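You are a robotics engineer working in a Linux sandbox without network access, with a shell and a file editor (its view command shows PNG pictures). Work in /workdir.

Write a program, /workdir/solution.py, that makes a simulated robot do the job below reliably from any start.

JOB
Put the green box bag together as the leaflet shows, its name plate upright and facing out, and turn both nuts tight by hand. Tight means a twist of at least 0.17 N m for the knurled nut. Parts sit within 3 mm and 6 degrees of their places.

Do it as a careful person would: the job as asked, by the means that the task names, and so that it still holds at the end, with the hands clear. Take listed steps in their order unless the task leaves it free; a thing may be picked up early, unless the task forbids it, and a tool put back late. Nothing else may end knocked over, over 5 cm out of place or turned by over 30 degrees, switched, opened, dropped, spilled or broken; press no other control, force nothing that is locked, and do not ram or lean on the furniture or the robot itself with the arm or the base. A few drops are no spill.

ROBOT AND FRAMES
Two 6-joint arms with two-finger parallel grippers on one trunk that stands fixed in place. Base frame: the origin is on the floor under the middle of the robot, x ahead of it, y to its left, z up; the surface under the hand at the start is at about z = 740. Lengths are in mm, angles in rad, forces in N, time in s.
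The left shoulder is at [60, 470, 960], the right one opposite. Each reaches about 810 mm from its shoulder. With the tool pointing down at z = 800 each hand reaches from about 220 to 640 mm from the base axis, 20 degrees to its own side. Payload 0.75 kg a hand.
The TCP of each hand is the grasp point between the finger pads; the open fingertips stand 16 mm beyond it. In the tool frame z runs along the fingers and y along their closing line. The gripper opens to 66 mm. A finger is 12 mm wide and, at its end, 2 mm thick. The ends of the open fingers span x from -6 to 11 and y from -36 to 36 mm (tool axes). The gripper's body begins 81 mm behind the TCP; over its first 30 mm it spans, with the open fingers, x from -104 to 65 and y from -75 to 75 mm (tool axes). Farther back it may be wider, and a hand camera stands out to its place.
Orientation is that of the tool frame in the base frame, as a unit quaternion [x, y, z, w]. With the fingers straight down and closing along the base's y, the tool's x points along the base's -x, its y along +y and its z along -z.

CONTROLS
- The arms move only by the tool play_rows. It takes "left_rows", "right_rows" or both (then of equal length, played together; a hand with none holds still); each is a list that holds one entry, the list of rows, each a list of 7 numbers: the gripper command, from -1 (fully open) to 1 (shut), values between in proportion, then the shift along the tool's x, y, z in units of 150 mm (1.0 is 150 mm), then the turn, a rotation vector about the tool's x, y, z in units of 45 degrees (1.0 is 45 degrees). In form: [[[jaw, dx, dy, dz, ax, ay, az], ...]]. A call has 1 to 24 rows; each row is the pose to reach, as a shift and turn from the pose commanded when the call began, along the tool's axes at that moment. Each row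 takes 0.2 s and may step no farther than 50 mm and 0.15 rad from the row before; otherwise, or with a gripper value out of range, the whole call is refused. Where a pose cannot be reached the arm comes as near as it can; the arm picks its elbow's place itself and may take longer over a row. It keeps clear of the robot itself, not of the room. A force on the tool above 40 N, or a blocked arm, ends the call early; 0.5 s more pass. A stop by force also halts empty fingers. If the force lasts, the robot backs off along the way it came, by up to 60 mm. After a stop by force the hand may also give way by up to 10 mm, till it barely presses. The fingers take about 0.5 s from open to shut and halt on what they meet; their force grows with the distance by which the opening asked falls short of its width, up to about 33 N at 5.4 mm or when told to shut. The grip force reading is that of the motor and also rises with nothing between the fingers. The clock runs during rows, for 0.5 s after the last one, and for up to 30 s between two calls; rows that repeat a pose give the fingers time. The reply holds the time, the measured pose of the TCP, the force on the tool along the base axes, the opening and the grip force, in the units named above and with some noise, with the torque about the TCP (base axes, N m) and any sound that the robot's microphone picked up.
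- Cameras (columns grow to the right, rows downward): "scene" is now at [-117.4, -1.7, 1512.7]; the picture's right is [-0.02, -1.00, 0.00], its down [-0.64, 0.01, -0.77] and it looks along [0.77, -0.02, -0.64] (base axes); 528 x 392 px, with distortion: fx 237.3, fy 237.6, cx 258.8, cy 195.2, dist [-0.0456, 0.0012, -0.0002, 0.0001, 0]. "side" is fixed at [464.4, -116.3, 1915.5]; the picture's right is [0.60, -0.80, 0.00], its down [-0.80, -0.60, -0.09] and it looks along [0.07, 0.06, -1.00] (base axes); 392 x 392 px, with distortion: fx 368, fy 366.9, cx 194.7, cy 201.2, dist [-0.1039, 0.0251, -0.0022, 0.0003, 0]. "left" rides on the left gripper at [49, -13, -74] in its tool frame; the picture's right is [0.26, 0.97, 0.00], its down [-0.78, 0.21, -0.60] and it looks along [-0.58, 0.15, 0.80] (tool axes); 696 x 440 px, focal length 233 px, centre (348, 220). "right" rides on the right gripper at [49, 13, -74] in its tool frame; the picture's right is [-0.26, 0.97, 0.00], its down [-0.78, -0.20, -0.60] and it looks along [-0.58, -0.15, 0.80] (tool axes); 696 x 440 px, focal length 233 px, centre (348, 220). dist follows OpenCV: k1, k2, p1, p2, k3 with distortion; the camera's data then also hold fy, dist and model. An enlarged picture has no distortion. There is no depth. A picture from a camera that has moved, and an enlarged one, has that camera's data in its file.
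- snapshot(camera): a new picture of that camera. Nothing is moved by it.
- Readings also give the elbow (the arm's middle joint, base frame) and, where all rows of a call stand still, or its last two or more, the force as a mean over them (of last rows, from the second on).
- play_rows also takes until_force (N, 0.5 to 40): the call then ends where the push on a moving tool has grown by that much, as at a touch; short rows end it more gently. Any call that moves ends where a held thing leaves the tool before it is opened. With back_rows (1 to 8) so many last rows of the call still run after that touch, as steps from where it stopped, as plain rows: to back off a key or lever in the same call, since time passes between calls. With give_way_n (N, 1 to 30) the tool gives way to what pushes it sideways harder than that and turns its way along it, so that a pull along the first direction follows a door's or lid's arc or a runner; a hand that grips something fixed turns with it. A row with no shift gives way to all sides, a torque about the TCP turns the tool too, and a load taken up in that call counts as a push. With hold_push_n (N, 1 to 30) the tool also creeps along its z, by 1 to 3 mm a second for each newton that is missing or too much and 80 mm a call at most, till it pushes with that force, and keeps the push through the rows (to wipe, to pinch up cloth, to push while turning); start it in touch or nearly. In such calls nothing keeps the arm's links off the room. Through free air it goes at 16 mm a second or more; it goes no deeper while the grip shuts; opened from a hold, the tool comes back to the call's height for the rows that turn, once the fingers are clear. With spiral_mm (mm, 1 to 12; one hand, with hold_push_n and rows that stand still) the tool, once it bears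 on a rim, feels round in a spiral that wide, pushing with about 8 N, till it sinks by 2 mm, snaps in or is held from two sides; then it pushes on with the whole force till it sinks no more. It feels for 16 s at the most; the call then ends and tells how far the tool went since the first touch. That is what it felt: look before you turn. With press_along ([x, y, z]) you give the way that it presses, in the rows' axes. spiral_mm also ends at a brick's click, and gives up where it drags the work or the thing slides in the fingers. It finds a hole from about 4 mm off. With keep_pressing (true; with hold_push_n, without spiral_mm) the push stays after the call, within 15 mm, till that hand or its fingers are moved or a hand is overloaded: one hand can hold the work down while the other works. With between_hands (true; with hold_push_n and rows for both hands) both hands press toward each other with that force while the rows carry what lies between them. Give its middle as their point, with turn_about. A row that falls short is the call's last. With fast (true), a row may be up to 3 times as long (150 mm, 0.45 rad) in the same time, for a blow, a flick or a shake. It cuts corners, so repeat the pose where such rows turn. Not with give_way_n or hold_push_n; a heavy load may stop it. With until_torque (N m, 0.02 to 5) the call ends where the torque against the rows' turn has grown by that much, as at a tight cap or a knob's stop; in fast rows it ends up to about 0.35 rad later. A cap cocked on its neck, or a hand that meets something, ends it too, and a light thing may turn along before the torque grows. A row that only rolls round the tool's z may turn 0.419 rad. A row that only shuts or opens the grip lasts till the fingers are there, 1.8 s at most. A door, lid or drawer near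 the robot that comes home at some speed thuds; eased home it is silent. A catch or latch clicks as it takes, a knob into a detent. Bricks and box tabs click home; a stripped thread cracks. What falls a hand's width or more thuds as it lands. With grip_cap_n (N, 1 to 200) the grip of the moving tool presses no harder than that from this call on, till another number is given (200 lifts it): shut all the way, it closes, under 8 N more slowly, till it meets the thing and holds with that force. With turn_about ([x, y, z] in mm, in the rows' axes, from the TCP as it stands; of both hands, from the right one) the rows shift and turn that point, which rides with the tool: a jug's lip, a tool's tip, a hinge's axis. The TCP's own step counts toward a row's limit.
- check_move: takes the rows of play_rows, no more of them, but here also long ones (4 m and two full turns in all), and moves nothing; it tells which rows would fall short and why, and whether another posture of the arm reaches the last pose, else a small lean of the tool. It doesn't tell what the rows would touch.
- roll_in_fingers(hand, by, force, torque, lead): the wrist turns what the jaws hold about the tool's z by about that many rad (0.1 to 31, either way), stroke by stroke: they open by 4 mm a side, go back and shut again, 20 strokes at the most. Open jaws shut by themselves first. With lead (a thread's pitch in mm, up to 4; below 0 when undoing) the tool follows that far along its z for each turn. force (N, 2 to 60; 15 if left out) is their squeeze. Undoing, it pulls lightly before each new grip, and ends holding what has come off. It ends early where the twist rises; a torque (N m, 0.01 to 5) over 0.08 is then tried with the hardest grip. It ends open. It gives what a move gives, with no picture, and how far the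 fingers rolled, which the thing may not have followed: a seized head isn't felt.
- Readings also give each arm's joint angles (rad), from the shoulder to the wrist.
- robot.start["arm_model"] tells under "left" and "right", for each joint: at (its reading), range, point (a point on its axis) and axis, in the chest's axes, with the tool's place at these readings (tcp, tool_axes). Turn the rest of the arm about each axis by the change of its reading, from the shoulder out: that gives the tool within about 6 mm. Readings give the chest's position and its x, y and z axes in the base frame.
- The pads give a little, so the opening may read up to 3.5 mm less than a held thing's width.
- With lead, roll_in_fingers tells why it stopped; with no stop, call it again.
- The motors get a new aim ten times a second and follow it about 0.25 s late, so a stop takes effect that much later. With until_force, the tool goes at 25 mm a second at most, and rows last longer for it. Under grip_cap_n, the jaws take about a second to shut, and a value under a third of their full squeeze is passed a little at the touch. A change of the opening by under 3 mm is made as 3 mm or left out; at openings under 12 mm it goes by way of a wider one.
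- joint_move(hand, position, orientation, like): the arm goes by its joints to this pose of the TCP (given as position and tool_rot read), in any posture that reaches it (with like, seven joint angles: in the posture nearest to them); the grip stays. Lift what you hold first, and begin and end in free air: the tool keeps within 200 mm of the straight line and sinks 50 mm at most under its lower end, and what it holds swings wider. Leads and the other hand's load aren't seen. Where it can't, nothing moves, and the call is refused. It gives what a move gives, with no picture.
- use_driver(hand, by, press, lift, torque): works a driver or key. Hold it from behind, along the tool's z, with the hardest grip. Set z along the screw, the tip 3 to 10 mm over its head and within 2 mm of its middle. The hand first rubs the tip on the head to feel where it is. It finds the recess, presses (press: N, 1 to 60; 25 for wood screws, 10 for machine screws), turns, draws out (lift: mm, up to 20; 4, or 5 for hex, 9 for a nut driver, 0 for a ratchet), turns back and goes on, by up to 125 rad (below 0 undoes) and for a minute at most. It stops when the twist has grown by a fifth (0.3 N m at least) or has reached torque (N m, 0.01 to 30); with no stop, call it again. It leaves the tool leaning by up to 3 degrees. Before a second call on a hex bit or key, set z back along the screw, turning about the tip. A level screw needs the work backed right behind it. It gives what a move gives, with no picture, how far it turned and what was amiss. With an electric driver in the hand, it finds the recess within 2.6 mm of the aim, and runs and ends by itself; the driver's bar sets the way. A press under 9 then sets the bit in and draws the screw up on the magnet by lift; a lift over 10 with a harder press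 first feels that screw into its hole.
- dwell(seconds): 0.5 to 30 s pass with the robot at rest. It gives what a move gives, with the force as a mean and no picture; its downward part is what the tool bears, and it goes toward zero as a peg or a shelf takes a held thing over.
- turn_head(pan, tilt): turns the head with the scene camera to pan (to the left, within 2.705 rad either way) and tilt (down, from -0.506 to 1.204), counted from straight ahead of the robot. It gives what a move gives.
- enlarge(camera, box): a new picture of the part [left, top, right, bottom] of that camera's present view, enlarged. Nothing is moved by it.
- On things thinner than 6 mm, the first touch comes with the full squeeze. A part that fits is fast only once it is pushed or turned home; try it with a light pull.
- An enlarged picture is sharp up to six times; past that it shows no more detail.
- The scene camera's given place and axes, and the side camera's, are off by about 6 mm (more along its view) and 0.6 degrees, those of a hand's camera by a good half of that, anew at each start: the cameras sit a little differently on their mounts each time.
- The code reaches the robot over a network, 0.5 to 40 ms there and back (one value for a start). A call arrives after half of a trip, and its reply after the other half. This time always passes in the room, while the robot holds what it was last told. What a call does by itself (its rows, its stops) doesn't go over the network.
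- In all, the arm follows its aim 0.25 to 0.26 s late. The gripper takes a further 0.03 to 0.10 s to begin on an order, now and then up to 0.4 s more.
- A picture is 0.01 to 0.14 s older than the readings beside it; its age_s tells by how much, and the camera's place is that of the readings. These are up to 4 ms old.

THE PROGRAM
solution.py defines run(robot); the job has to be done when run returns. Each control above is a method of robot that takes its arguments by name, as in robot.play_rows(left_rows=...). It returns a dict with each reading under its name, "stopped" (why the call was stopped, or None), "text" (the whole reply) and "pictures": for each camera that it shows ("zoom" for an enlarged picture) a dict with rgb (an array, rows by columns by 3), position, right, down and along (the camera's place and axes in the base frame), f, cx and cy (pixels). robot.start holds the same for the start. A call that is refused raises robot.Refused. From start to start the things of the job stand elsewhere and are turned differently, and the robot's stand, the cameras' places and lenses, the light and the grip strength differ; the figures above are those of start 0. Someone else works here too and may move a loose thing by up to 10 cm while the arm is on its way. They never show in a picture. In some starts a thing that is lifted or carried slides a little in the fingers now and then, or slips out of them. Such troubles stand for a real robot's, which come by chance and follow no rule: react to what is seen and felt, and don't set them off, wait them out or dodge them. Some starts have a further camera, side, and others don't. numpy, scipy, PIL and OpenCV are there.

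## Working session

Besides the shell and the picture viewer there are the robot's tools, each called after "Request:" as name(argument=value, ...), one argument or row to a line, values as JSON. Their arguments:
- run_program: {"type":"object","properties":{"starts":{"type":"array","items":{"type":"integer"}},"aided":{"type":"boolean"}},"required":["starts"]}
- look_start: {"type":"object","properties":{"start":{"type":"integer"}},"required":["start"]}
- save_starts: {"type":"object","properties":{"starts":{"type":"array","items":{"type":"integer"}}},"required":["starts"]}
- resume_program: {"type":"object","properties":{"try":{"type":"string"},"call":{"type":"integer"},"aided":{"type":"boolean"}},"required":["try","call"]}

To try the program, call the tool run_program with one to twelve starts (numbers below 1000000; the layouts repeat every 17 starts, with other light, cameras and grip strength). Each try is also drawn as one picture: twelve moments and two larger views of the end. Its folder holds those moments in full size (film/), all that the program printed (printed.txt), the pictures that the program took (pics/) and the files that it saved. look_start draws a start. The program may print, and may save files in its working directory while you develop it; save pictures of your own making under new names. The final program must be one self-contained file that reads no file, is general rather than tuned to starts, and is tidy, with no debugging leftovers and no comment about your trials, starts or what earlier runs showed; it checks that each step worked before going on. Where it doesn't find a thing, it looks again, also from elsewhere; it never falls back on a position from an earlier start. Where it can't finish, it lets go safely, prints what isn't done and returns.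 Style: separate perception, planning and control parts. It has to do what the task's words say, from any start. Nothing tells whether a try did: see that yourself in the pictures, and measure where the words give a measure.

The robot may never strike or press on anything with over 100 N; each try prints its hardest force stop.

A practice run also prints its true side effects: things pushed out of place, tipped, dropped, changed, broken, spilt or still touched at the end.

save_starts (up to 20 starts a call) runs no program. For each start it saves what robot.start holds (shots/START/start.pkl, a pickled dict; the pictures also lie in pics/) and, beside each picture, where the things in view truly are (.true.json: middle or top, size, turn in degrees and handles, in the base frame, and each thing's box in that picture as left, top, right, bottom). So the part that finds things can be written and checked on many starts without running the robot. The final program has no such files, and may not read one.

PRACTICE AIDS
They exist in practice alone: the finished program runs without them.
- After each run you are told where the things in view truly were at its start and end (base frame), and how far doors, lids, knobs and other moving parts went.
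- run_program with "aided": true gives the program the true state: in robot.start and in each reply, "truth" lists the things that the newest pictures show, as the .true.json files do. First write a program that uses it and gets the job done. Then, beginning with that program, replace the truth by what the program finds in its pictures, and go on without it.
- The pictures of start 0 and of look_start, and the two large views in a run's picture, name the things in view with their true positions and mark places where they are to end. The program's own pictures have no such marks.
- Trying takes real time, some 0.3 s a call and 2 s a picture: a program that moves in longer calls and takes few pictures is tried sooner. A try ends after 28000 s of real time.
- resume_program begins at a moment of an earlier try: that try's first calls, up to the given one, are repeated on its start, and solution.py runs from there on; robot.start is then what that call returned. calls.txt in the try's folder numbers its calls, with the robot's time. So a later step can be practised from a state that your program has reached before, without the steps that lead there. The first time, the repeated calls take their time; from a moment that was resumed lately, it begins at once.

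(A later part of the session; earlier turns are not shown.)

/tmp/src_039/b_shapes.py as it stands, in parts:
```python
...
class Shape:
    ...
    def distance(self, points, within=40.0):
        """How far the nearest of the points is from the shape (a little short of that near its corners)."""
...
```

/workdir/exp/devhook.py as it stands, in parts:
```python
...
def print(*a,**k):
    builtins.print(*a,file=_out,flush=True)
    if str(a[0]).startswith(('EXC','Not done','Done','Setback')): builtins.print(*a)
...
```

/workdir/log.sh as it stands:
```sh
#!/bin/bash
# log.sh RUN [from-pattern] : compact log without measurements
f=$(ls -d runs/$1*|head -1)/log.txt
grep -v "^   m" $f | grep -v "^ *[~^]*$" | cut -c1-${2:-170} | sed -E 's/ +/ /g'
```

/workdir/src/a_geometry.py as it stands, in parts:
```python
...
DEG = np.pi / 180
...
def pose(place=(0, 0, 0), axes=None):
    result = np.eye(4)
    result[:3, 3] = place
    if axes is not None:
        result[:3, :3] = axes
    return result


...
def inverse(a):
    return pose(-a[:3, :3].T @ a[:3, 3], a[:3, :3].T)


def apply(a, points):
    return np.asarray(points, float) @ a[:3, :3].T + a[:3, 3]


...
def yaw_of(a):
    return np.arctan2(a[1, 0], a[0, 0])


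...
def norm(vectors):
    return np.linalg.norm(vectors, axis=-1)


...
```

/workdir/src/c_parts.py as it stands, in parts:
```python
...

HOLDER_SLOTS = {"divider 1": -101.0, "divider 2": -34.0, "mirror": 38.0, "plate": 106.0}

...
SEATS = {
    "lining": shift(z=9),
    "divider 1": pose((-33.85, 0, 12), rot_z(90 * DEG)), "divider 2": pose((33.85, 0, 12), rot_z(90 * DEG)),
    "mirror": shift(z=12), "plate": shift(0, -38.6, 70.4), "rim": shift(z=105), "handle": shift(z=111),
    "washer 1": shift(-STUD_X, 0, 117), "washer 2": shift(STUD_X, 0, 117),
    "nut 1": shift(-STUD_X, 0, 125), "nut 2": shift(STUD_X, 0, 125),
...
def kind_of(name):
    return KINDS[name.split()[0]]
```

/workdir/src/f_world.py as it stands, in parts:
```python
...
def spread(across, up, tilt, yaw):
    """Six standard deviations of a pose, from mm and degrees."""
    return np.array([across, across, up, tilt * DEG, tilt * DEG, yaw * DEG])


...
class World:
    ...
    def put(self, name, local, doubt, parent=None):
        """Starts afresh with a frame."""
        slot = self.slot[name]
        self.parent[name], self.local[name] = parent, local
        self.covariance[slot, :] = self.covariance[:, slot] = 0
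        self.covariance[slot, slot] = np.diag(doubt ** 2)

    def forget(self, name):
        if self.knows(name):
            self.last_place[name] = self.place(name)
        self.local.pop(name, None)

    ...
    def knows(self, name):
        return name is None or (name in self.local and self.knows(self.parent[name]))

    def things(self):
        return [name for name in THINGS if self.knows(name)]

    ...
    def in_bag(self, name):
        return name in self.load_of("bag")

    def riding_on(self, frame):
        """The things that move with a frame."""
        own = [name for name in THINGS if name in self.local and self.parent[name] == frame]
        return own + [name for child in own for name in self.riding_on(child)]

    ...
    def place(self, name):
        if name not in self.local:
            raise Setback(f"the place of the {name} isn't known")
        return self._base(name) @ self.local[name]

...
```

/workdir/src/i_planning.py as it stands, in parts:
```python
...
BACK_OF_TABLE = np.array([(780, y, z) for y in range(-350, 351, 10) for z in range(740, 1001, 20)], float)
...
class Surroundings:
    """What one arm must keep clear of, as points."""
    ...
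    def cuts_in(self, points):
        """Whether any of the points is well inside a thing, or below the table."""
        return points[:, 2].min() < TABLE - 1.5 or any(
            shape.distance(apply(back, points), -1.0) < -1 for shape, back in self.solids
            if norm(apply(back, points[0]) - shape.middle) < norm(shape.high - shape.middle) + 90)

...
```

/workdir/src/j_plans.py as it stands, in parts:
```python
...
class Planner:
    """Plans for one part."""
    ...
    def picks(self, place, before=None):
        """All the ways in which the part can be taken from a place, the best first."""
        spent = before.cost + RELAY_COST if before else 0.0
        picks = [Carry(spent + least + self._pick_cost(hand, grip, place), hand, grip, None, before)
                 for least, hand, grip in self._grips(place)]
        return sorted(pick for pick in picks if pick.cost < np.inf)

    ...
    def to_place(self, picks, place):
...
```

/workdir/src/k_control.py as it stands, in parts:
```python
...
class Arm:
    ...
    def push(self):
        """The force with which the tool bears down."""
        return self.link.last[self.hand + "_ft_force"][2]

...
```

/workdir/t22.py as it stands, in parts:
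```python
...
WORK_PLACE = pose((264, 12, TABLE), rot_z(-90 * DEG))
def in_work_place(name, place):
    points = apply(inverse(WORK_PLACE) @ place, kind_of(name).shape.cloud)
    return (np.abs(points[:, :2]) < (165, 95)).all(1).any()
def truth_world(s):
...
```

```bash
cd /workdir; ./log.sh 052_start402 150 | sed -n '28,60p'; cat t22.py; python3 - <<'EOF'
import json,glob
names=set()
for f in glob.glob('/workdir/shots/*/pics/*.true.json'):
    for t in json.load(open(f))['things']: names.add(t['name'])
print(names)
EOF
```

```text
 identify c167-167 8s lining True [783. 232. 740.] tilt 0 yaw -149 unread set() m2.28 e0.94 t0 | m1.55 e0.37 t0 | m1.55 e0.36 t0
 push c167-167 1s lining None None 
Setback: no hand gets at the lining
 review_table c169-172 2s ho56 re41 di71 di71 pl46 ri82 ha89 wa100 wa98 nu98 nu96 unknown ['lining']
 height_in_bag c172-179 1s lining None
 likely_spots c190-190 2s lining near [783. 232. 740.] [[764.0, 168.0, 795.0], [780.0, 234.0, 792.0]]
 identify c204-204 6s lining False unread set() m1.48 e0.34 t0 | m1.48 e0.34 t0 | m1.48 e0.34 t4
 identify c216-216 7s lining False unread set() m1.58 e0.50 t89 | m1.55 e0.40 t1 | m1.55 e0.40 t1
 identify c222-222 8s lining True [783. 231. 740.] tilt 0 yaw -149 unread set() m2.27 e0.94 t0 | m1.54 e0.35 t0 | m1.50 e0.34 t8
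 push c222-222 1s lining None None 
Setback: no hand gets at the lining
 review_table c224-227 2s ho56 re41 di72 di70 pl43 ri82 ha90 wa100 wa99 nu98 nu97 unknown ['lining']
 height_in_bag c227-234 1s lining None
 likely_spots c245-245 2s lining near [783. 231. 740.] [[753.0, 166.0, 792.0], [771.0, 238.0, 789.0]]
 identify c259-259 6s lining False unread set() m1.48 e0.35 t0 | m1.47 e0.35 t0 | m1.46 e0.33 t7
 identify c271-271 6s lining False unread set() m1.56 e0.42 t1 | m1.56 e0.42 t1 | m1.56 e0.41 t1
 identify c277-277 7s lining True [783. 231. 740.] tilt 0 yaw -149 unread set() m2.26 e0.94 t0 | m1.54 e0.36 t6 | m1.52 e0.35 t3
 push c277-277 1s lining None None 
Setback: no hand gets at the lining
 review_table c279-282 2s ho55 re41 di72 di70 pl43 ri82 ha90 wa100 wa98 nu98 nu97 unknown ['lining']
 height_in_bag c282-289 1s lining None
 likely_spots c300-300 2s lining near [783. 231. 740.] [[751.0, 164.0, 793.0], [762.0, 240.0, 794.0]]
 identify c314-314 5s lining False unread set() m1.48 e0.34 t5 | m1.44 e0.32 t0 | m1.43 e0.32 t3
 identify c325-325 6s lining False unread set() m1.55 e0.41 t1 | m1.52 e0.38 t0 | m1.51 e0.38 t7
 identify c331-331 8s lining True [783. 230. 740.] tilt 0 yaw -149 unread set() m2.27 e0.94 t0 | m1.54 e0.37 t3 | m1.54 e0.37 t0
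 push c331-331 1s lining None None 
Setback: no hand gets at the lining
 review_table c333-336 2s ho57 re41 di72 di71 pl37 ri84 ha89 wa100 wa98 nu98 nu96 unknown ['lining']
 height_in_bag c336-343 1s lining None
 likely_spots c354-354 2s lining near [783. 230. 740.] [[766.0, 168.0, 793.0], [764.0, 240.0, 793.0]]
 identify c368-368 6s lining False unread set() m1.48 e0.34 t6 | m1.48 e0.34 t0 | m1.46 e0.33 t6
 identify c380-380 6s lining False unread set() m1.58 e0.44 t2 | m1.57 e0.43 t1 | m1.55 e0.41 t1
 identify c386-386 8s lining False unread set() m1.55 e0.37 t0 | m1.52 e0.35 t2 | m1.51 e0.33 t0
# offline planning test on truth layouts
from dev import *
load_src(globals(),'j')
HOME = {hand: backward(hand, pose((200, 620 * side, 1050), pointing_down(0.3 * side))) for hand, side in SIDE.items()}
NAME={'box bag':'bag','panel holder':'holder','rim rest':'rest','bag lining':'lining','bag handle':'handle','knurled nut':'nut','leather washer':'washer'}
WORK_PLACE = pose((264, 12, TABLE), rot_z(-90 * DEG))
def in_work_place(name, place):
    points = apply(inverse(WORK_PLACE) @ place, kind_of(name).shape.cloud)
    return (np.abs(points[:, :2]) < (165, 95)).all(1).any()
def truth_world(s):
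    w=World(np.eye(4))
    for h in HANDS: w.read(h,HOME[h],66)
    L=layout(s)
    if not any(t['name']=='panel holder' for t in L):
        if s==13: L.append(dict(name='panel holder',centre=[612,208],yaw=-70))
        if s==14: L.append(dict(name='panel holder',centre=[600,373],yaw=-101))
    for t in sorted(L,key=lambda t:-t['centre'][1]):
        n=NAME.get(t['name'])
        if not n: continue
        if n in('nut','washer'): n+=' 1' if n+' 1' not in w.local else ' 2'
        T=pose((t['centre'][0]+4*(n=='bag'),t['centre'][1],TABLE),rot_z(t['yaw']*DEG));w.put(n,T,spread(1,1,1,1))
    return w
def d(c): return f"{c.hand[0]}{c.grip.lean/DEG:.0f}:{c.cost:.1f}" if c.hand else 'NONE'
if __name__=='__main__':
  print({k:len(all_grips(v)) for k,v in KINDS.items()})
  for s in map(int,sys.argv[1:]):
    w=truth_world(s);t=time.time();out=[]
    bag0=w.place('bag')
    for n in SEATS:
        if w.knows(n) and in_work_place(n,w.place(n)):
            P=Planner(w,n);picks=P.picks(w.place(n));w.local['bag']=WORK_PLACE;c=P.relay(picks);w.local['bag']=bag0
            out.append(f"clear {n} {d(c)}")
            if c.hand: w.put(n,c.goal,spread(1,1,1,1))
    P=Planner(w,'bag');c=P.to_place(P.picks(w.place('bag')),WORK_PLACE);out.append('bag '+d(c));w.local['bag']=WORK_PLACE
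    for n in SEATS:
        if not w.knows(n): out.append(n+' ?');w.put(n,SEATS[n],spread(1,1,1,1),'bag');continue
        t1=time.time();P=Planner(w,n);c=P.to_seat(w.place(n));o=f"{n[:3]} "
        if not c.hand:
            r=P.relay(P.picks(w.place(n)));o+=f"R({d(r)} {r.goal[:2,3].astype(int) if r.hand else ''} {time.time()-t1:.0f}s) "
            if r.hand: c=P.to_seat(r.goal)
        out.append(o+d(c)+(f" h{P.release_height(c.hand,seat_of(w,n)@c.goal@c.grip.tool,c.grip.parting):.0f}" if c.hand else ''))
        w.put(n,SEATS[n],spread(1,1,1,1),'bag')
    print(s,f'{time.time()-t:.0f}s',' | '.join(out),flush=True)
{'box bag', 'panel holder', 'knurled nut', 'bag rim', 'bag lining', 'rim rest', 'name plate', 'divider', 'bag handle', 'mirror panel', 'leather washer'}
```

View /workdir/runs/052_start402/film.png

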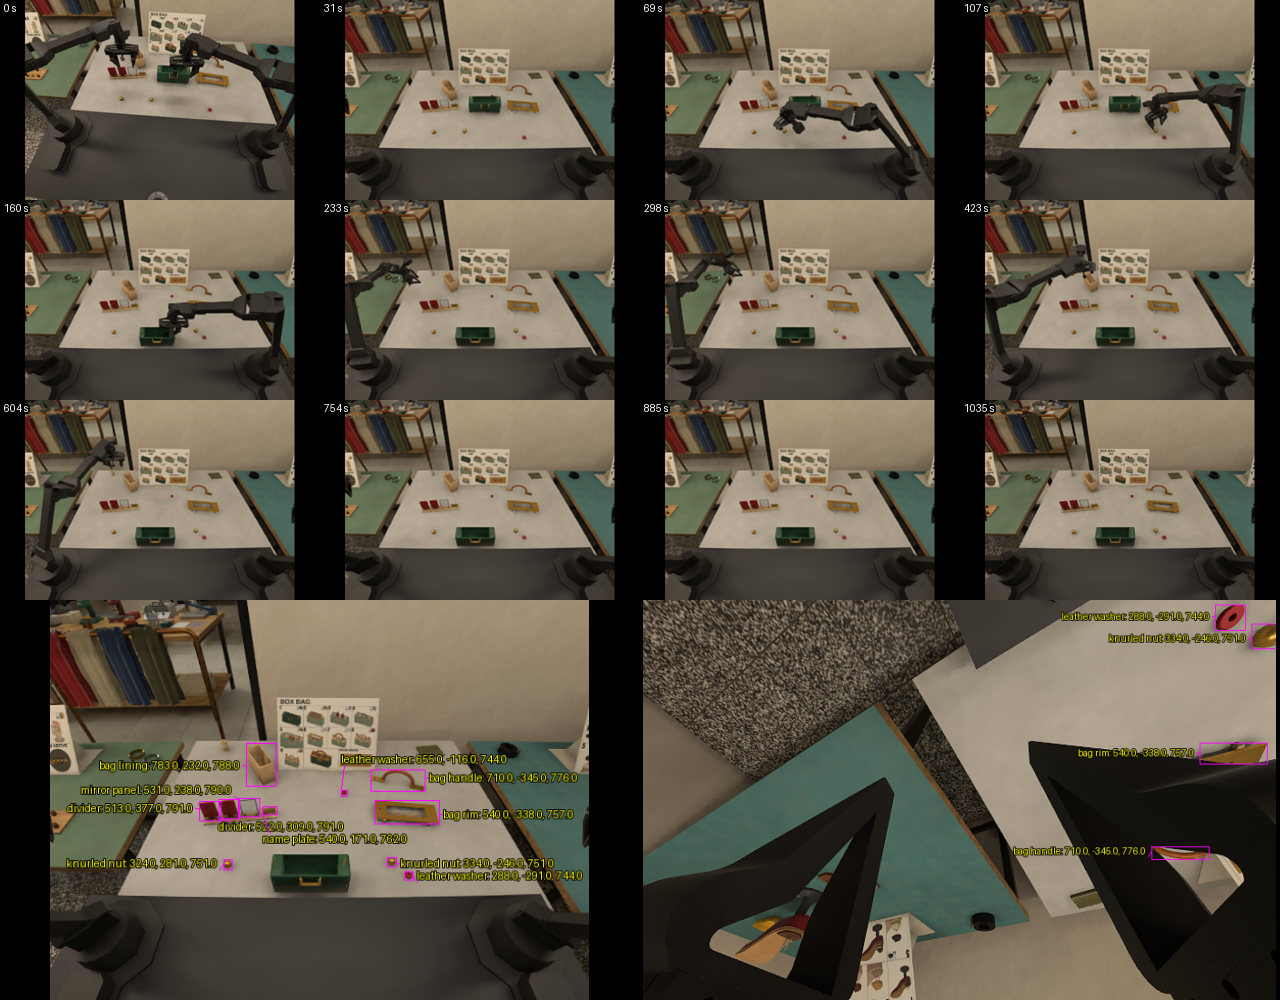

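```bash
cd /workdir && cat > t41.py <<'EOF'
# jumps of loose things in dev logs
from dev import *
for d in sorted(glob.glob('runs/0[345]*_start*')):
    if not os.path.exists(d+'/dev.pkl') or int(d[5:8]) not in (29,31,32,33,34,35,36,37,38,39,40,52): continue
    M=pickle.load(open(d+'/dev.pkl','rb'))['meas'];last={};out=[]
    for m in M:
        e,local,parent=m['after']
        for n in list(local):
            if 'camera' in n or n in('left','right'): continue
            if parent[n] is not None: last.pop(n,None);continue
            if n==m['name'] and m['share']>0.7:
                p=local[n][:3,3]
                tw=n[:-1]+('1' if n[-1]=='2' else '2')
                if n in last and np.linalg.norm((p-last[n])[:2])>22 and not (n[-1] in '12' and np.linalg.norm((p-last[n])[:2])>115): out.append(f"{n} {last[n][:2].round()} by {(p-last[n])[:2].round()} {np.linalg.norm((p-last[n])[:2]):.0f}")
                last[n]=p
    if out: print(d[5:],' | '.join(out))
EOF
python3 t41.py
```

```text
032_start1 bag [473. -58.] by [-208.   70.] 220
032_start2 bag [478. -44.] by [-214.   58.] 222
032_start5 bag [466.  43.] by [-202.  -32.] 204
034_start0 bag [462. -44.] by [-200.   57.] 208 | washer 1 [400.  36.] by [ 25. -61.] 66 | nut 1 [403. 175.] by [-28.  69.] 74 | nut 2 [375. 245.] by [-50. -73.] 89
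034_start10 bag [526. -59.] by [-261.   73.] 271 | nut 2 [406. 154.] by [-85.  -9.] 85
034_start11 bag [517. -52.] by [-252.   65.] 261
034_start13 bag [520. -53.] by [-257.   66.] 266
034_start14 bag [512.  48.] by [-248.  -37.] 251
034_start9 bag [464. -97.] by [-199.  111.] 228 | washer 1 [ 384. -170.] by [61.  9.] 62 | washer 1 [ 445. -162.] by [103.  48.] 114
037_start20 bag [ 455. -104.] by [-191.  118.] 224
038_start21 bag [465.   7.] by [-201.   10.] 201 | lining [589. 218.] by [ -3. -64.] 64
038_start22 bag [462.  50.] by [-197.  -40.] 201 | nut 1 [319. 240.] by [95. 25.] 98
038_start23 bag [466. -59.] by [-202.   72.] 214
038_start24 bag [ 466. -102.] by [-201.  116.] 232 | nut 1 [401. 141.] by [41. 44.] 61 | nut 2 [444. 186.] by [-45. -45.] 63
038_start25 bag [ 473. -145.] by [-208.  158.] 261
038_start26 bag [447. -99.] by [-183.  115.] 216
038_start27 bag [528. -52.] by [-264.   67.] 272
038_start28 bag [529. -52.] by [-264.   67.] 272
039_start29 bag [466.  47.] by [-201.  -35.] 204 | nut 1 [372. 135.] by [-2. 61.] 61 | nut 2 [371. 197.] by [  0. -62.] 62
039_start30 bag [526. -52.] by [-262.   65.] 270
039_start31 bag [519.  69.] by [-255.  -57.] 261 | bag [263.  -8.] by [  73. -339.] 347 | bag [ 337. -348.] by [-72. 362.] 369
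039_start32 bag [ 519. -156.] by [-255.  169.] 306 | nut 1 [384.   4.] by [63. 21.] 67 | nut 2 [447.  25.] by [-63. -21.] 66
039_start33 bag [463.   2.] by [-198.   12.] 198
039_start34 bag [469. -41.] by [-206.   55.] 213
039_start35 bag [459. -39.] by [-195.   52.] 202
039_start36 bag [470. -51.] by [-206.   64.] 216 | lining [600. 154.] by [ 68. -42.] 80
039_start38 bag [477.   0.] by [-212.   13.] 212
039_start45 bag [511. -47.] by [-247.   61.] 254 | nut 1 [400. 245.] by [-85.  40.] 94 | nut 2 [313. 287.] by [ 86. -41.] 95
040_start103 bag [468. -43.] by [-203.   56.] 211
040_start104 bag [467. -49.] by [-204.   61.] 213 | washer 1 [ 528. -350.] by [88. 22.] 91 | washer 2 [ 615. -329.] by [-87. -21.] 89
040_start105 bag [482. -90.] by [-217.  102.] 240
040_start106 bag [469. -14.] by [-205.   28.] 207
040_start107 bag [469.  42.] by [-206.  -30.] 208
040_start108 bag [465. -53.] by [-201.   65.] 211
040_start109 bag [479. -98.] by [-214.  112.] 242 | nut 1 [400. 140.] by [53. 49.] 73 | nut 2 [457. 191.] by [-57. -53.] 77
040_start110 bag [ 479. -142.] by [-216.  154.] 265 | washer 1 [469. -35.] by [ 26. -50.] 56
040_start111 nut 2 [335. 170.] by [35. 34.] 49 | bag [ 469. -106.] by [-207.  119.] 239 | nut 1 [421. 163.] by [-47.  45.] 65 | nut 2 [370. 204.] by [ 50. -41.] 65
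040_start112 bag [516. -48.] by [-252.   61.] 259
040_start113 bag [522. -56.] by [-257.   70.] 266 | nut 1 [400. 245.] by [-69.  35.] 77 | nut 2 [332. 281.] by [ 68. -36.] 77
040_start114 bag [470.  39.] by [-206.  -26.] 208 | lining [598. 208.] by [-19.  89.] 91 | nut 1 [378. 127.] by [-2. 61.] 61 | nut 2 [377. 188.] by [ -0. -61.] 61
052_start400 bag [ 470. -100.] by [-203.  114.] 233
052_start401 bag [525. -45.] by [-261.   58.] 267 | washer 1 [401. 315.] by [-83.  24.] 86
052_start402 bag [517. -51.] by [-253.   64.] 261 | lining [684. 227.] by [100.   6.] 100
052_start403 bag [452.  42.] by [-187.  -31.] 189
052_start404 bag [515. -57.] by [-252.   71.] 262
052_start405 bag [514.  46.] by [-250.  -36.] 253
052_start406 bag [ 515. -145.] by [-250.  159.] 297 | nut 1 [378.  15.] by [64. 19.] 67 | nut 2 [442.  36.] by [-62. -23.] 67
052_start407 bag [470.  -2.] by [-204.   16.] 205 | nut 2 [224. 231.] by [ 89. -37.] 96
052_start408 bag [467. -42.] by [-203.   55.] 211
052_start409 nut 2 [247. 134.] by [54.  5.] 54 | bag [463. -52.] by [-198.   66.] 208
052_start410 bag [478. -65.] by [-213.   79.] 227 | lining [600. 143.] by [28. 82.] 87 | washer 1 [ 536. -366.] by [87. 21.] 90 | washer 2 [ 624. -345.] by [-88. -21.] 90
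052_start411 bag [ 469. -101.] by [-206.  114.] 236
```

```bash
cd /workdir && nproc && cat > t42.py <<'EOF'
# Monte-Carlo: a loose thing is moved by 6-10 cm; can it be brought to its seat?  t42.py layouts...
from t22 import *
order=list(SEATS);N=int(os.environ.get('N',12));ONLY=os.environ.get('ONLY')
def cases(s):
  for thing,n in (('lining',)*2,('holder','divider 1'),('holder','divider 2'),('holder','mirror'),('holder','plate'),('rest','rim'),('handle',)*2,('washer 1',)*2,('washer 2',)*2,('nut 1',)*2,('nut 2',)*2,('bag',)*2):
    if ONLY and not any(n.startswith(o) for o in ONLY.split(',')): continue
    w=truth_world(s)
    if not w.knows(thing): continue
    start=w.place(thing)
    if n!='bag' and not in_work_place(n,w.place(n)):
        w.local['bag']=WORK_PLACE
        for m in order[:order.index(n)]: w.put(m,SEATS[m],spread(1,1,1,1),'bag')
    for m in w.things():
        if m in SEATS and m!=n and not w.in_bag(m) and in_work_place(m,w.place(m)) and w.local['bag'] is WORK_PLACE: w.forget(m)
    if n=='bag':
        for m in w.things():
            if m in SEATS and in_work_place(m,w.place(m)): w.forget(m)
    for k in range(N):
        a=(k+0.37*s%1)*2*np.pi/N;r=(98,70,85)[k%3]
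        w.local[thing]=pose((r*np.cos(a),r*np.sin(a),0))@start
        others=Surroundings(w,'left',[thing,*w.riding_on(thing)])
        pts=others.things[:-len(BACK_OF_TABLE)]
        if kind_of(thing).shape.distance(apply(inverse(w.place(thing)),pts),10)<3 or others.cuts_in(apply(w.place(thing),kind_of(thing).shape.cloud[::5])): continue
        yield w,n
if __name__=='__main__':
 for s in map(int,sys.argv[1:]):
  for w,n in cases(s):
    P=Planner(w,n);pl=w.place(n)
    if n=='bag': r='ok' if P.to_place(P.picks(pl),WORK_PLACE).hand else 'NOPLACE' if P.picks(pl) else 'NOPICK'
    elif P.picks(pl): r='ok'
    else: r='push' if P.push(pl)[0] else 'NOPICK'
    print(n.split()[0],r,'L',s,pl[:2,3].astype(int),int(yaw_of(pl)/DEG),flush=True)
EOF
export OMP_NUM_THREADS=1 OPENBLAS_NUM_THREADS=1; time (seq 0 16 | timeout 560 xargs -P $(nproc) -I{} sh -c 'python3 t42.py {} > /tmp/mc_{}.txt'); cat /tmp/mc_*.txt | awk '{print $1,$2}' | sort | uniq -c
```

```text
2
     35 bag ok
      3 divider NOPICK
    185 divider ok
      7 handle NOPICK
     80 handle ok
      1 handle push
      4 lining NOPICK
     86 lining ok
     88 mirror ok
      7 nut NOPICK
    159 nut ok
      1 nut push
     85 plate ok
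     54 rim ok
     25 washer NOPICK
    161 washer ok
real	9m20.004s
user	9m11.870s
sys	0m0.348s
```

```bash
cd /workdir && ls && wc -l src/* && cat mk.sh && grep -hv ok /tmp/mc_*.txt | head -80
```

```text
__pycache__
ba.py
bagcams.pkl
dev.py
e1.py
ed.py
exp
k0.py
log.sh
mk.sh
mont.py
old
pics
res.py
runs
shots
solution.py
src
start0
t1.py
t10.py
t11.py
t12.py
t13.py
t14.py
t15.py
t16.py
t17.py
t18.py
t19.py
t2.py
t20.py
t21.py
t22.py
t23.py
t24.py
t25.py
t26.py
t27.py
t28.py
t29.py
t3.py
t30.py
t31.py
t32.py
t33.py
t34.py
t35.py
t36.py
t37.py
t38.py
t39.py
t4.py
t40.py
t41.py
t42.py
t5.py
t6.py
t7.py
t8.py
t9.py
v.py
   116 src/a_geometry.py
   178 src/b_shapes.py
   247 src/c_parts.py
   105 src/d_robot.py
   150 src/e_edges.py
   268 src/f_world.py
   362 src/g_search.py
   221 src/h_eyes.py
   148 src/i_planning.py
   354 src/j_plans.py
   237 src/k_control.py
   432 src/l_hands.py
   347 src/m_job.py
  3165 total
#!/bin/bash
# mk.sh LASTLETTER extra files...
u=$1; shift
fs=$(for f in src/*.py; do b=$(basename $f); [[ "${b:0:1}" < "$u" || "${b:0:1}" == "$u" ]] && echo $f; done)
cat $fs "$@" > solution.py; python3 -m py_compile solution.py
lining NOPICK L 0 [699  64] 71
lining NOPICK L 0 [674  21] 71
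handle push L 0 [ 776 -349] 79
washer NOPICK L 0 [662 -83] -166
washer NOPICK L 0 [606  -9] -166
washer NOPICK L 1 [ 751 -157] -83
washer NOPICK L 1 [ 707 -129] -83
washer NOPICK L 1 [682 -95] -83
washer NOPICK L 1 [ 735 -203] -83
washer NOPICK L 1 [ 183 -238] -94
nut NOPICK L 1 [173 161] 4
nut NOPICK L 1 [157 115] 4
handle NOPICK L 2 [ 744 -100] 94
handle NOPICK L 2 [696 -82] 94
handle NOPICK L 2 [ 738 -149] 94
nut push L 3 [187  25] 49
nut NOPICK L 3 [165 -18] 49
handle NOPICK L 4 [ 795 -178] 84
handle NOPICK L 4 [ 751 -154] 84
handle NOPICK L 4 [ 723 -121] 84
handle NOPICK L 4 [ 782 -225] 84
washer NOPICK L 4 [659  79] -76
washer NOPICK L 4 [613   4] -76
washer NOPICK L 4 [646  32] -76
nut NOPICK L 4 [181 252] 172
nut NOPICK L 4 [168 205] 172
nut NOPICK L 4 [179  65] 165
nut NOPICK L 4 [166  18] 165
washer NOPICK L 5 [645  38] -163
washer NOPICK L 5 [641 -10] -163
washer NOPICK L 5 [ 773 -182] -77
washer NOPICK L 5 [ 724 -167] -77
washer NOPICK L 5 [ 691 -140] -77
washer NOPICK L 5 [ 742 -264] -77
washer NOPICK L 5 [ 769 -231] -77
lining NOPICK L 6 [697  54] -101
lining NOPICK L 6 [678   9] -101
divider NOPICK L 6 [647 391] -101
washer NOPICK L 6 [ 739 -154] 48
washer NOPICK L 6 [ 698 -124] 48
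washer NOPICK L 6 [675 -87] 48
washer NOPICK L 6 [ 720 -199] 48
divider NOPICK L 7 [664 300] -99
divider NOPICK L 7 [653 252] -99
washer NOPICK L 7 [ 739 -131] 144
washer NOPICK L 7 [ 693 -109] 144
washer NOPICK L 7 [664 -77] 144
washer NOPICK L 7 [ 729 -179] 144
```

```bash
cd /workdir && cat src/j_plans.py && cat t42.py
```

```text
# =============================================================================
# Planning: which hand takes a part, how, and where to
# =============================================================================

LIFT, STAND_OFF, RUN_IN = 28.0, 25.0, 15.0
FINGER_PLAY = 1.2
MOST_SLANT, EASY_SLANT = 51 * DEG, 35 * DEG
RELAY_COST = 5.0
WORK_PLACE = pose((264, 12, TABLE), rot_z(-90 * DEG))  # where both arms reach the bag well


def in_work_place(name, place):
    points = apply(inverse(WORK_PLACE) @ place, kind_of(name).shape.cloud)
    return (np.abs(points[:, :2]) < (165, 95)).all(1).any()


def depth_in(shape, tool, opening):
    """How far the tool, given in a shape's frame, has to back off until its fingers are clear of that."""
    points = apply(inverse(tool), shape.cloud)
    near = (np.abs(points[:, :2] - PAD[:2]) < (30, opening / 2 + 30)).all(1)
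    return FINGER_TIP[0, 2] - points[near, 2].min(initial=FINGER_TIP[0, 2])


class Grip:
    """A way to hold a part: the tool's pose in the part's frame. A nut is held close to the wrist's own axis."""

    def __init__(self, shape, pinch, lean, flipped, on_axis):
        corner_drop = 5 * (abs(np.cos(lean)) + abs(np.sin(lean)) - 1)
        pad = PAD * [0.3, 1, 1] if on_axis else PAD
        self.tool = (pinch.frame @ shift(z=-corner_drop) @ pose(axes=rot_y(lean) @ rot_z(np.pi * flipped))
                     @ pose(-pad))
        self.pinch, self.lean, self.width = pinch, abs(lean), pinch.width
        self.opening, self.parting = min(pinch.width + 20, WIDEST), min(pinch.width + 10, WIDEST)
        self.depth = depth_in(shape, self.tool, self.opening)

    def slid_to(self, tool):
        grip = copy(self)
        grip.tool = tool
        return grip

    def clears(self, shape):
        """Whether the hand touches the part with its pads alone."""
        fingers = [body for gap in (self.width + 3, self.opening) for body in finger_bodies(self.tool, gap)]
        return (HAND_BODY.distance(apply(inverse(self.tool), shape.cloud), 10) > 7
                and all(finger.distance(apply(inverse(place), shape.cloud), 1.0) > 0.5 for finger, place in fingers))


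@lru_cache(None)
def all_grips(kind):
    grips = [Grip(kind.shape, pinch, lean, flipped, kind is KINDS["nut"] and lean == 0) for pinch in kind.pinches
             for lean in np.r_[-50:51:5] * DEG for flipped in (0, 1)]
    return [grip for grip in grips if grip.clears(kind.shape)]


def gripping_pose(shape, place, grip):
    """The tool's pose for a grip. Beside a thin part that lies on the table, the fingertips touch down."""
    tool = place @ grip.tool
    if apply(place, shape.hull)[:, 2].max() < TABLE + 8.5 and np.ptp(shape.hull @ place[2, :3]) < 7:
        tool = raised(tool, TABLE - 1 - apply(tool, fingertips(grip.opening))[:, 2].min())
    return tool


def slant(tool):
    return np.arccos(np.clip(-tool[2, 2], -1, 1))


def within_reach(hand, point, reach=680.0):
    """Whether a point over the table isn't plainly too far for a hand."""
    return norm((point - SHOULDER[hand])[:2]) < reach


def safe_tilt(shape, place):
    """From how far over a part falls back into the way it lies at a place."""
    size = np.ptp(shape.hull @ (rot_z(-yaw_of(place)) @ place[:3, :3]).T, axis=0)
    return 0.6 * np.arctan2(size[:2].min(), size[2])


def seat_of(world, name):
    """Where a part belongs, going by what it slides into."""
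    seats = [world.place(host) @ inverse(SEATS.get(host, np.eye(4))) @ SEATS[name] for host in fit_of(name).hosts]
    return nudged(seats[0], step_between(seats[0], seats[-1]) / 2)


def ways_round(name):
    """The turns that make no difference to a part."""
    kind = kind_of(name)
    return [pose(axes=rot_z(a)) for a in np.arange(12) * 30 * DEG] if kind.is_round else kind.alike


def lead_in(name, turned, corner):
    """Poses of a part, as against its seat, that bring it in. A snug part dips one lower corner in on a slant, until
    that lies against the wall, and comes upright as it sinks; so it finds its way from 2 mm off."""
    fit, half = fit_of(name), kind_of(name).shape.high
    toward, snug = fit.snug * np.array([*corner, 0]), fit.snug.sum()
    drop = 5.5 if snug == 2 else 6.5
    tilt = np.array([-toward[1] * drop / (2 * half[1]), toward[0] * drop / (2 * half[0]), 0])
    stages = [(-3.1, -3, 1), (2.1, 7.5, 1)] + [(2.0, 12.5, 0.9)] * int(snug == 2) + [(0.5, drop * snug + 9, 0)]
    return [pose(toward * (half + aside) + (0, fit.bias, fit.entry - depth), turn(share * tilt))
            @ pose(-toward * half) @ turned for aside, depth, share in stages[:None if snug else 2]]


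class Carry:
    """A hand, its grip, and where the part is to go: a pose over the table, or a turn in its seat. before: the
    carry that has to come first."""

    def __init__(self, cost=np.inf, hand=None, grip=None, goal=None, before=None):
        self.cost, self.hand, self.grip, self.goal, self.before = cost, hand, grip, goal, before

    def __lt__(self, rival):
        return self.cost < rival.cost

    def first(self):
        return self.before.first() if self.before else self


class Planner:
    """Plans for one part."""

    def __init__(self, world, name, banned=()):
        self.world, self.name, self.kind, self.banned = world, name, kind_of(name), banned
        self.around = {hand: Surroundings(world, hand, [name, *world.riding_on(name)]) for hand in HANDS}
        self.seatings = {}

    def _cost(self, hand, tool, grip, gap, rise, finger_room=2.0):
        """Of having the tool here, if it can also rise and back off from here."""
        top, back, around = raised(tool, rise), backed(tool, grip.depth + STAND_OFF), self.around[hand]
        if norm(apply(top, (0, 0, -TOOL_LENGTH)) - SHOULDER[hand]) > 615 or not around.reaches(top):
            return np.inf
        cost = around.cost(tool, gap, finger_room)
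        return cost if cost < np.inf and around.cost(back, gap, 0.0) < np.inf else np.inf

    def _grips(self, place, wanted=lambda grip: True):
        """The ways to take the part from a place, the most upright first: (least cost, hand, grip)."""
        slants = [(slant(place @ grip.tool), grip) for grip in all_grips(self.kind) if wanted(grip)]
        grips = [(grip.pinch.cost + (max(grip.lean, angle) / (20 * DEG)) ** 2, grip) for angle, grip in slants
                 if angle < MOST_SLANT]
        hands = [hand for hand in HANDS if within_reach(hand, apply(place, self.kind.shape.middle), 830)]
        return [(cost, hand, grip) for cost, grip in sorted(grips, key=lambda pair: pair[0])
                for hand in hands if (hand, grip) not in self.banned]

    def _pick_cost(self, hand, grip, place):
        return self._cost(hand, gripping_pose(self.kind.shape, place, grip), grip, grip.opening, 50)

    def picks(self, place, before=None):
        """All the ways in which the part can be taken from a place, the best first."""
        spent = before.cost + RELAY_COST if before else 0.0
        picks = [Carry(spent + least + self._pick_cost(hand, grip, place), hand, grip, None, before)
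                 for least, hand, grip in self._grips(place)]
        return sorted(pick for pick in picks if pick.cost < np.inf)

    # --- to the seat ----------------------------------------------------------------------------------------

    def release_height(self, hand, tool, gap):
        """How far above its seat the part has to be let go, for the fingers to stay clear."""
        fit = fit_of(self.name)
        heights = np.arange(fit.last, np.clip(fit.entry - 12, 1, 30), 1.5)
        return next((h for h in heights if min(self.around[hand].finger_room(raised(tool, h), g)
                                               for g in (gap - 10, gap)) >= FINGER_PLAY), None)

    def _fit_to_seat(self, grip):
        """A nut has to be held on the wrist's axis."""
        nut = inverse(grip.tool) @ pose(grip.pinch.frame[:3, 3])
        return grip.pinch.steady and (self.name not in NUTS or (slant(nut) < 4.5 * DEG and norm(nut[:2, 3]) < 3.5))

    def seating(self, hand, grip):
        """The best way round to bring the part to its seat."""
        best, seat, rise = Carry(), seat_of(self.world, self.name), fit_of(self.name).entry + LIFT
        for turned in ways_round(self.name) if self._fit_to_seat(grip) else ():
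            tool = seat @ turned @ grip.tool
            if slant(tool) < MOST_SLANT + 2 * DEG and self.around[hand].reaches(raised(tool, rise)):
                height = self.release_height(hand, tool, grip.parting)
                if height is not None:
                    cost = self._cost(hand, raised(tool, height), grip, grip.parting, rise - height, FINGER_PLAY)
                    best = min(best, Carry(cost + height / 10, hand, grip, turned))
        return best

    def to_seat(self, place):
        best, seat = Carry(), seat_of(self.world, self.name)
        hands = [hand for hand in HANDS if within_reach(hand, seat[:3, 3], 580)]
        for least, hand, grip in self._grips(place, self._fit_to_seat):
            if least > best.cost - 0.5:
                break
            known = self.seatings.get((hand, grip), Carry(0.0))
            cost = least + self._pick_cost(hand, grip, place) if hand in hands and known.cost < np.inf else np.inf
            if cost < best.cost - 0.5:
                known = self.seatings[hand, grip] = known if known.hand else self.seating(hand, grip)
                best = min(best, Carry(cost + known.cost, hand, grip, known.goal))
        return best

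    # --- to a place on the table ----------------------------------------------------------------------------

    def _letting_go(self, grip, place):
        """The pose in which to let the part go so that it comes to lie at a place: tilted, if that spares the hand
        a steep slant."""
        if self.kind.is_round:
            place = place @ pose(axes=rot_z(-np.arctan2(grip.tool[1, 1], grip.tool[0, 1])))
        tool = place @ grip.tool
        if slant(tool) <= EASY_SLANT:
            return place
        tilt = min(slant(tool) - EASY_SLANT, safe_tilt(self.kind.shape, place)) * unit(np.cross(UP, tool[:3, 2]))
        middle = apply(place, self.kind.shape.middle)
        return on_table(self.kind.shape, pose(middle, turn(tilt)) @ pose(-middle) @ place)

    def to_place(self, picks, place):
        best, steepest, tried = Carry(), MOST_SLANT + safe_tilt(self.kind.shape, place), set()
        for pick in picks:
            if pick.cost > best.cost - 0.5:
                break
            if self.kind.is_round or slant(place @ pick.grip.tool) < steepest:
                goal = self._letting_go(pick.grip, place)
                tool, tilt = goal @ pick.grip.tool, np.arccos(min(goal[2, :3] @ place[2, :3], 1))
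                key = pick.hand, *tool.round(2).flat
                if slant(tool) < MOST_SLANT and key not in tried:
                    tried.add(key)
                    cost = pick.cost + 3 * tilt + self._cost(pick.hand, tool, pick.grip, pick.grip.parting, 50)
                    best = min(best, Carry(cost, pick.hand, pick.grip, goal, pick.before))
        return best

    def room_at(self, place):
        before_robot = apply(place, self.kind.shape.hull)[:, 0].min() - BASE_PLATE.high[0]
        return self.kind.shape.distance(apply(inverse(place), self.around["left"].things), min(before_robot, 60.0))

    def _rests(self):
        """The ways in which the part lies safely, round its middle, and no more upset than it has to be."""
        shape = self.kind.shape
        rests = [rest @ alike for rest in self.kind.rests if safe_tilt(shape, rest) > 11 * DEG
                 for alike in self.kind.alike[:1 if is_upright(rest) else None]]
        most = max(tilt_of(rests[0]), min(tilt_of(self.world.place(self.name)), 90 * DEG)) + 30 * DEG
        rests = [rest for rest in rests if tilt_of(rest) < most]
        return [pose(-apply(rest, shape.middle) * [1, 1, 0]) @ rest for rest in rests]

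    def _free_places(self, hands):
        """For the spots on the table that one of some hands gets to, the handiest first: the poses in which the part
        lies free there."""
        y, rests = -SEATS.get(self.name, np.eye(4))[0, 3], self._rests()
        handy = np.array([400.0, 240.0 * np.sign(y if abs(y) > 60 else self.world.place(self.name)[1, 3]), TABLE])
        spots, taken = box(range(260, 620, 35), range(-420, 421, 35), (TABLE,)), []
        for spot in spots[np.argsort(norm(spots - handy))]:
            if all(norm(spot - used) > 50 for used in taken) and any(within_reach(hand, spot) for hand in hands):
                places = [pose(spot, rot_z(yaw)) @ rest for rest in rests for yaw in np.arange(12) * 30 * DEG]
                places = [place for place in places if self.room_at(place) > 35 and not in_work_place(self.name, place)]
                if len(places) > 2:
                    taken.append(spot)
                    yield places

    def _to_free_places(self, picks):
        """For each of some handy spots that the picks lead to: (carry, place) pairs, the best first."""
        for places in islice(self._free_places({pick.hand for pick in picks}), 14):
            carries = [(self.to_place(picks, place), place) for place in places]
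            if any(carry.hand for carry, _ in carries):
                yield sorted((pair for pair in carries if pair[0].hand), key=lambda pair: pair[0])

    def anywhere(self, picks):
        return next((carries[0][0] for carries in self._to_free_places(picks)), Carry())

    def relay(self, picks):
        """The first of the carries, from place to place on the table, after which the part can go to its seat."""
        for _ in range(3):
            reached, ways = [], []
            for carries in self._to_free_places(picks):
                reached.append(carries)
                costs = ((carry.cost + self.to_seat(place).cost, carry) for carry, place in carries)
                ways += islice((way for way in costs if way[0] < np.inf), 2)
                if len(ways) >= 5:
                    break
            if ways:
                return min(ways)[1].first()
            onward = [pair for carries in reached[:2] for pair in carries[::len(carries) // 9 + 1]]
            picks = sorted(pick for carry, place in onward for pick in self.picks(place, carry))
            picks = sorted({(pick.hand, pick.grip): pick for pick in picks[::-1]}.values())
        return Carry()

    # --- out of a corner ------------------------------------------------------------------------------------

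    def _pushed(self, place, spot, way):
        """The poses that the part goes through as a fingertip pushes it at a spot; off its middle, that turns it."""
        shape = self.kind.shape
        girth = np.mean(norm(((shape.cloud - shape.middle) @ place[:3, :3].T)[:, :2]) ** 2) / 2
        for k in range(8):
            at = spot + way * k / 8
            arm = (at - apply(place, shape.middle)) * [1, 1, 0]
            place = pose(at + way / 8, turn(np.cross(arm, way / 8) / (girth + arm @ arm))) @ pose(-at) @ place
            yield place

    def _sides(self, place):
        """Spots along the top of the part's sides, each with the direction that leads out."""
        points, normals, _ = skin_of(self.kind)
        points, normals, sides = apply(place, points), unit(normals) @ place[:3, :3].T, []
        for k in np.argsort(-points[:, 2]):
            if abs(normals[k, 2]) < 0.5 and all(norm((points[k] - spot)[:2]) > 12 for spot, _ in sides):
                sides.append((points[k], unit(normals[k] * [1, 1, 0])))
        return sides

    def push(self, place):
        """How a fingertip can push the part to where it can be taken: the hand, its first pose, and its way."""
        pushes, least = [], min(self.room_at(place), 6) - 1
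        for spot, out in self._sides(place):
            for length in (35, 70):
                places = list(self._pushed(place, spot, -length * out))
                turned = norm(step_between(place, places[-1])[3:])
                if turned < 70 * DEG and all(self.room_at(one) >= least for one in places):
                    pushes.append((length / 7 + 20 * turned - self.room_at(places[-1]), spot, out, length, places[-1]))
        for _, spot, out, length, end in sorted(pushes, key=lambda push: push[0]):
            start, way = np.r_[(spot + RUN_IN * out)[:2], max(spot[2] - 10, TABLE - 0.5)], -(length + RUN_IN) * out
            if len(self.picks(end)) > 2:
                touch = min(pressing_pose(self.world, hand, self.name, start, way) for hand in HANDS)
                if touch.hand:
                    return touch.hand, touch.goal, way
        return None, None, None


def viewing_pose(world, point, radius, height, sights):
    """The best hand and tool pose for a look at what lies within a radius of a point, with the fingers at a height
    over it. sights: the directions from which it has been seen already."""
    spots, bodies = circle(*point, 0.6 * radius, 12), world.bodies(world.things()) + [(BASE_PLATE, np.eye(4))]
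    best = Carry()
    for hand in (hand for hand in HANDS if not world.riding_on(hand)):
        around = Surroundings(world, hand)
        for yaw, lean, more in box(np.arange(12) * 30 * DEG, np.r_[-15:46:15] * DEG, (0, 50, 100)):
            tool = pose(point, pointing_down(yaw, lean)) @ shift(15, 0, -height / np.cos(lean) - more)
            cost = around.cost(tool, WIDEST, 20.0) + abs(lean) + more / 40
            if cost < best.cost:
                eye = (tool @ world.local[hand + " camera"])[:3, 3]
                cost += 10 * np.mean(cast(bodies, eye, spots - eye)[0] < 0.97)
                cost += sum(10 * max(unit(eye - point) @ sight - 0.65, 0) for sight in sights)
                best = min(best, Carry(cost, hand, goal=tool))
    return best.hand, best.goal


def pressing_pose(world, hand, name, spot, way=np.zeros(3)):
    """The best pose that has a hand's shut fingertips at a spot on or beside a part, free to go a way from there."""
    whole, others, best = Surroundings(world, hand), Surroundings(world, hand, [name]), Carry()
    stops = [(whole, 0, 45), (whole, 0, 4), (others, 0.5, 4), (others, 1, 4), (others, 1, 45)]
    for yaw, lean, _ in box(np.arange(12) * 30 * DEG, np.r_[-45:46:15] * DEG, (0,)):
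        tool = pose(spot, pointing_down(yaw, lean)) @ pose(-fingertips(0).mean(0))
        tool = raised(tool, spot[2] - apply(tool, fingertips(0))[:, 2].min())
        cost = 4 * abs(lean) + 3 * abs(tool[:3, 1] @ unit(np.cross(way, UP))) - 8 * min(tool[:3, 2] @ unit(way), 0)
        for around, share, rise in stops:
            cost += around.cost(pose(share * way + rise * UP) @ tool, 0) if cost < best.cost else np.inf
        best = min(best, Carry(cost, hand, goal=tool))
    return best


def steadying_pose(world, hand, nut):
    """The best pose in which a hand holds the handle's arch on the side that is far from a nut, clear of the other
    hand however that rolls; and its cost."""
    around = Surroundings(world, hand, ["handle"], np.arange(12) * 30 * DEG)
    away, crown = -np.sign(world.relative("handle", nut)[0, 3]), next(p for p in KINDS["handle"].pinches if p.steady)
    tools = [world.place("handle") @ shift(z=3.3) @ pose(axes=rot_y(away * along)) @ shift(z=-3.3) @ grip.tool
             for along in np.r_[20:41:10] * DEG for grip in all_grips(KINDS["handle"]) if grip.pinch is crown]
    costs = [around.cost(tool, WIDEST) + slant(tool) if around.reaches(raised(tool, 50)) else np.inf for tool in tools]
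    return min(costs), tools[np.argmin(costs)]
# Monte-Carlo: a loose thing is moved by 6-10 cm; can it be brought to its seat?  t42.py layouts...
from t22 import *
order=list(SEATS);N=int(os.environ.get('N',12));ONLY=os.environ.get('ONLY')
def cases(s):
  for thing,n in (('lining',)*2,('holder','divider 1'),('holder','divider 2'),('holder','mirror'),('holder','plate'),('rest','rim'),('handle',)*2,('washer 1',)*2,('washer 2',)*2,('nut 1',)*2,('nut 2',)*2,('bag',)*2):
    if ONLY and not any(n.startswith(o) for o in ONLY.split(',')): continue
    w=truth_world(s)
    if not w.knows(thing): continue
    start=w.place(thing)
    if n!='bag' and not in_work_place(n,w.place(n)):
        w.local['bag']=WORK_PLACE
        for m in order[:order.index(n)]: w.put(m,SEATS[m],spread(1,1,1,1),'bag')
    for m in w.things():
        if m in SEATS and m!=n and not w.in_bag(m) and in_work_place(m,w.place(m)) and w.local['bag'] is WORK_PLACE: w.forget(m)
    if n=='bag':
        for m in w.things():
            if m in SEATS and in_work_place(m,w.place(m)): w.forget(m)
    for k in range(N):
        a=(k+0.37*s%1)*2*np.pi/N;r=(98,70,85)[k%3]
        w.local[thing]=pose((r*np.cos(a),r*np.sin(a),0))@start
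        others=Surroundings(w,'left',[thing,*w.riding_on(thing)])
        pts=others.things[:-len(BACK_OF_TABLE)]
        if kind_of(thing).shape.distance(apply(inverse(w.place(thing)),pts),10)<3 or others.cuts_in(apply(w.place(thing),kind_of(thing).shape.cloud[::5])): continue
        yield w,n
if __name__=='__main__':
 for s in map(int,sys.argv[1:]):
  for w,n in cases(s):
    P=Planner(w,n);pl=w.place(n)
    if n=='bag': r='ok' if P.to_place(P.picks(pl),WORK_PLACE).hand else 'NOPLACE' if P.picks(pl) else 'NOPICK'
    elif P.picks(pl): r='ok'
    else: r='push' if P.push(pl)[0] else 'NOPICK'
    print(n.split()[0],r,'L',s,pl[:2,3].astype(int),int(yaw_of(pl)/DEG),flush=True)
```

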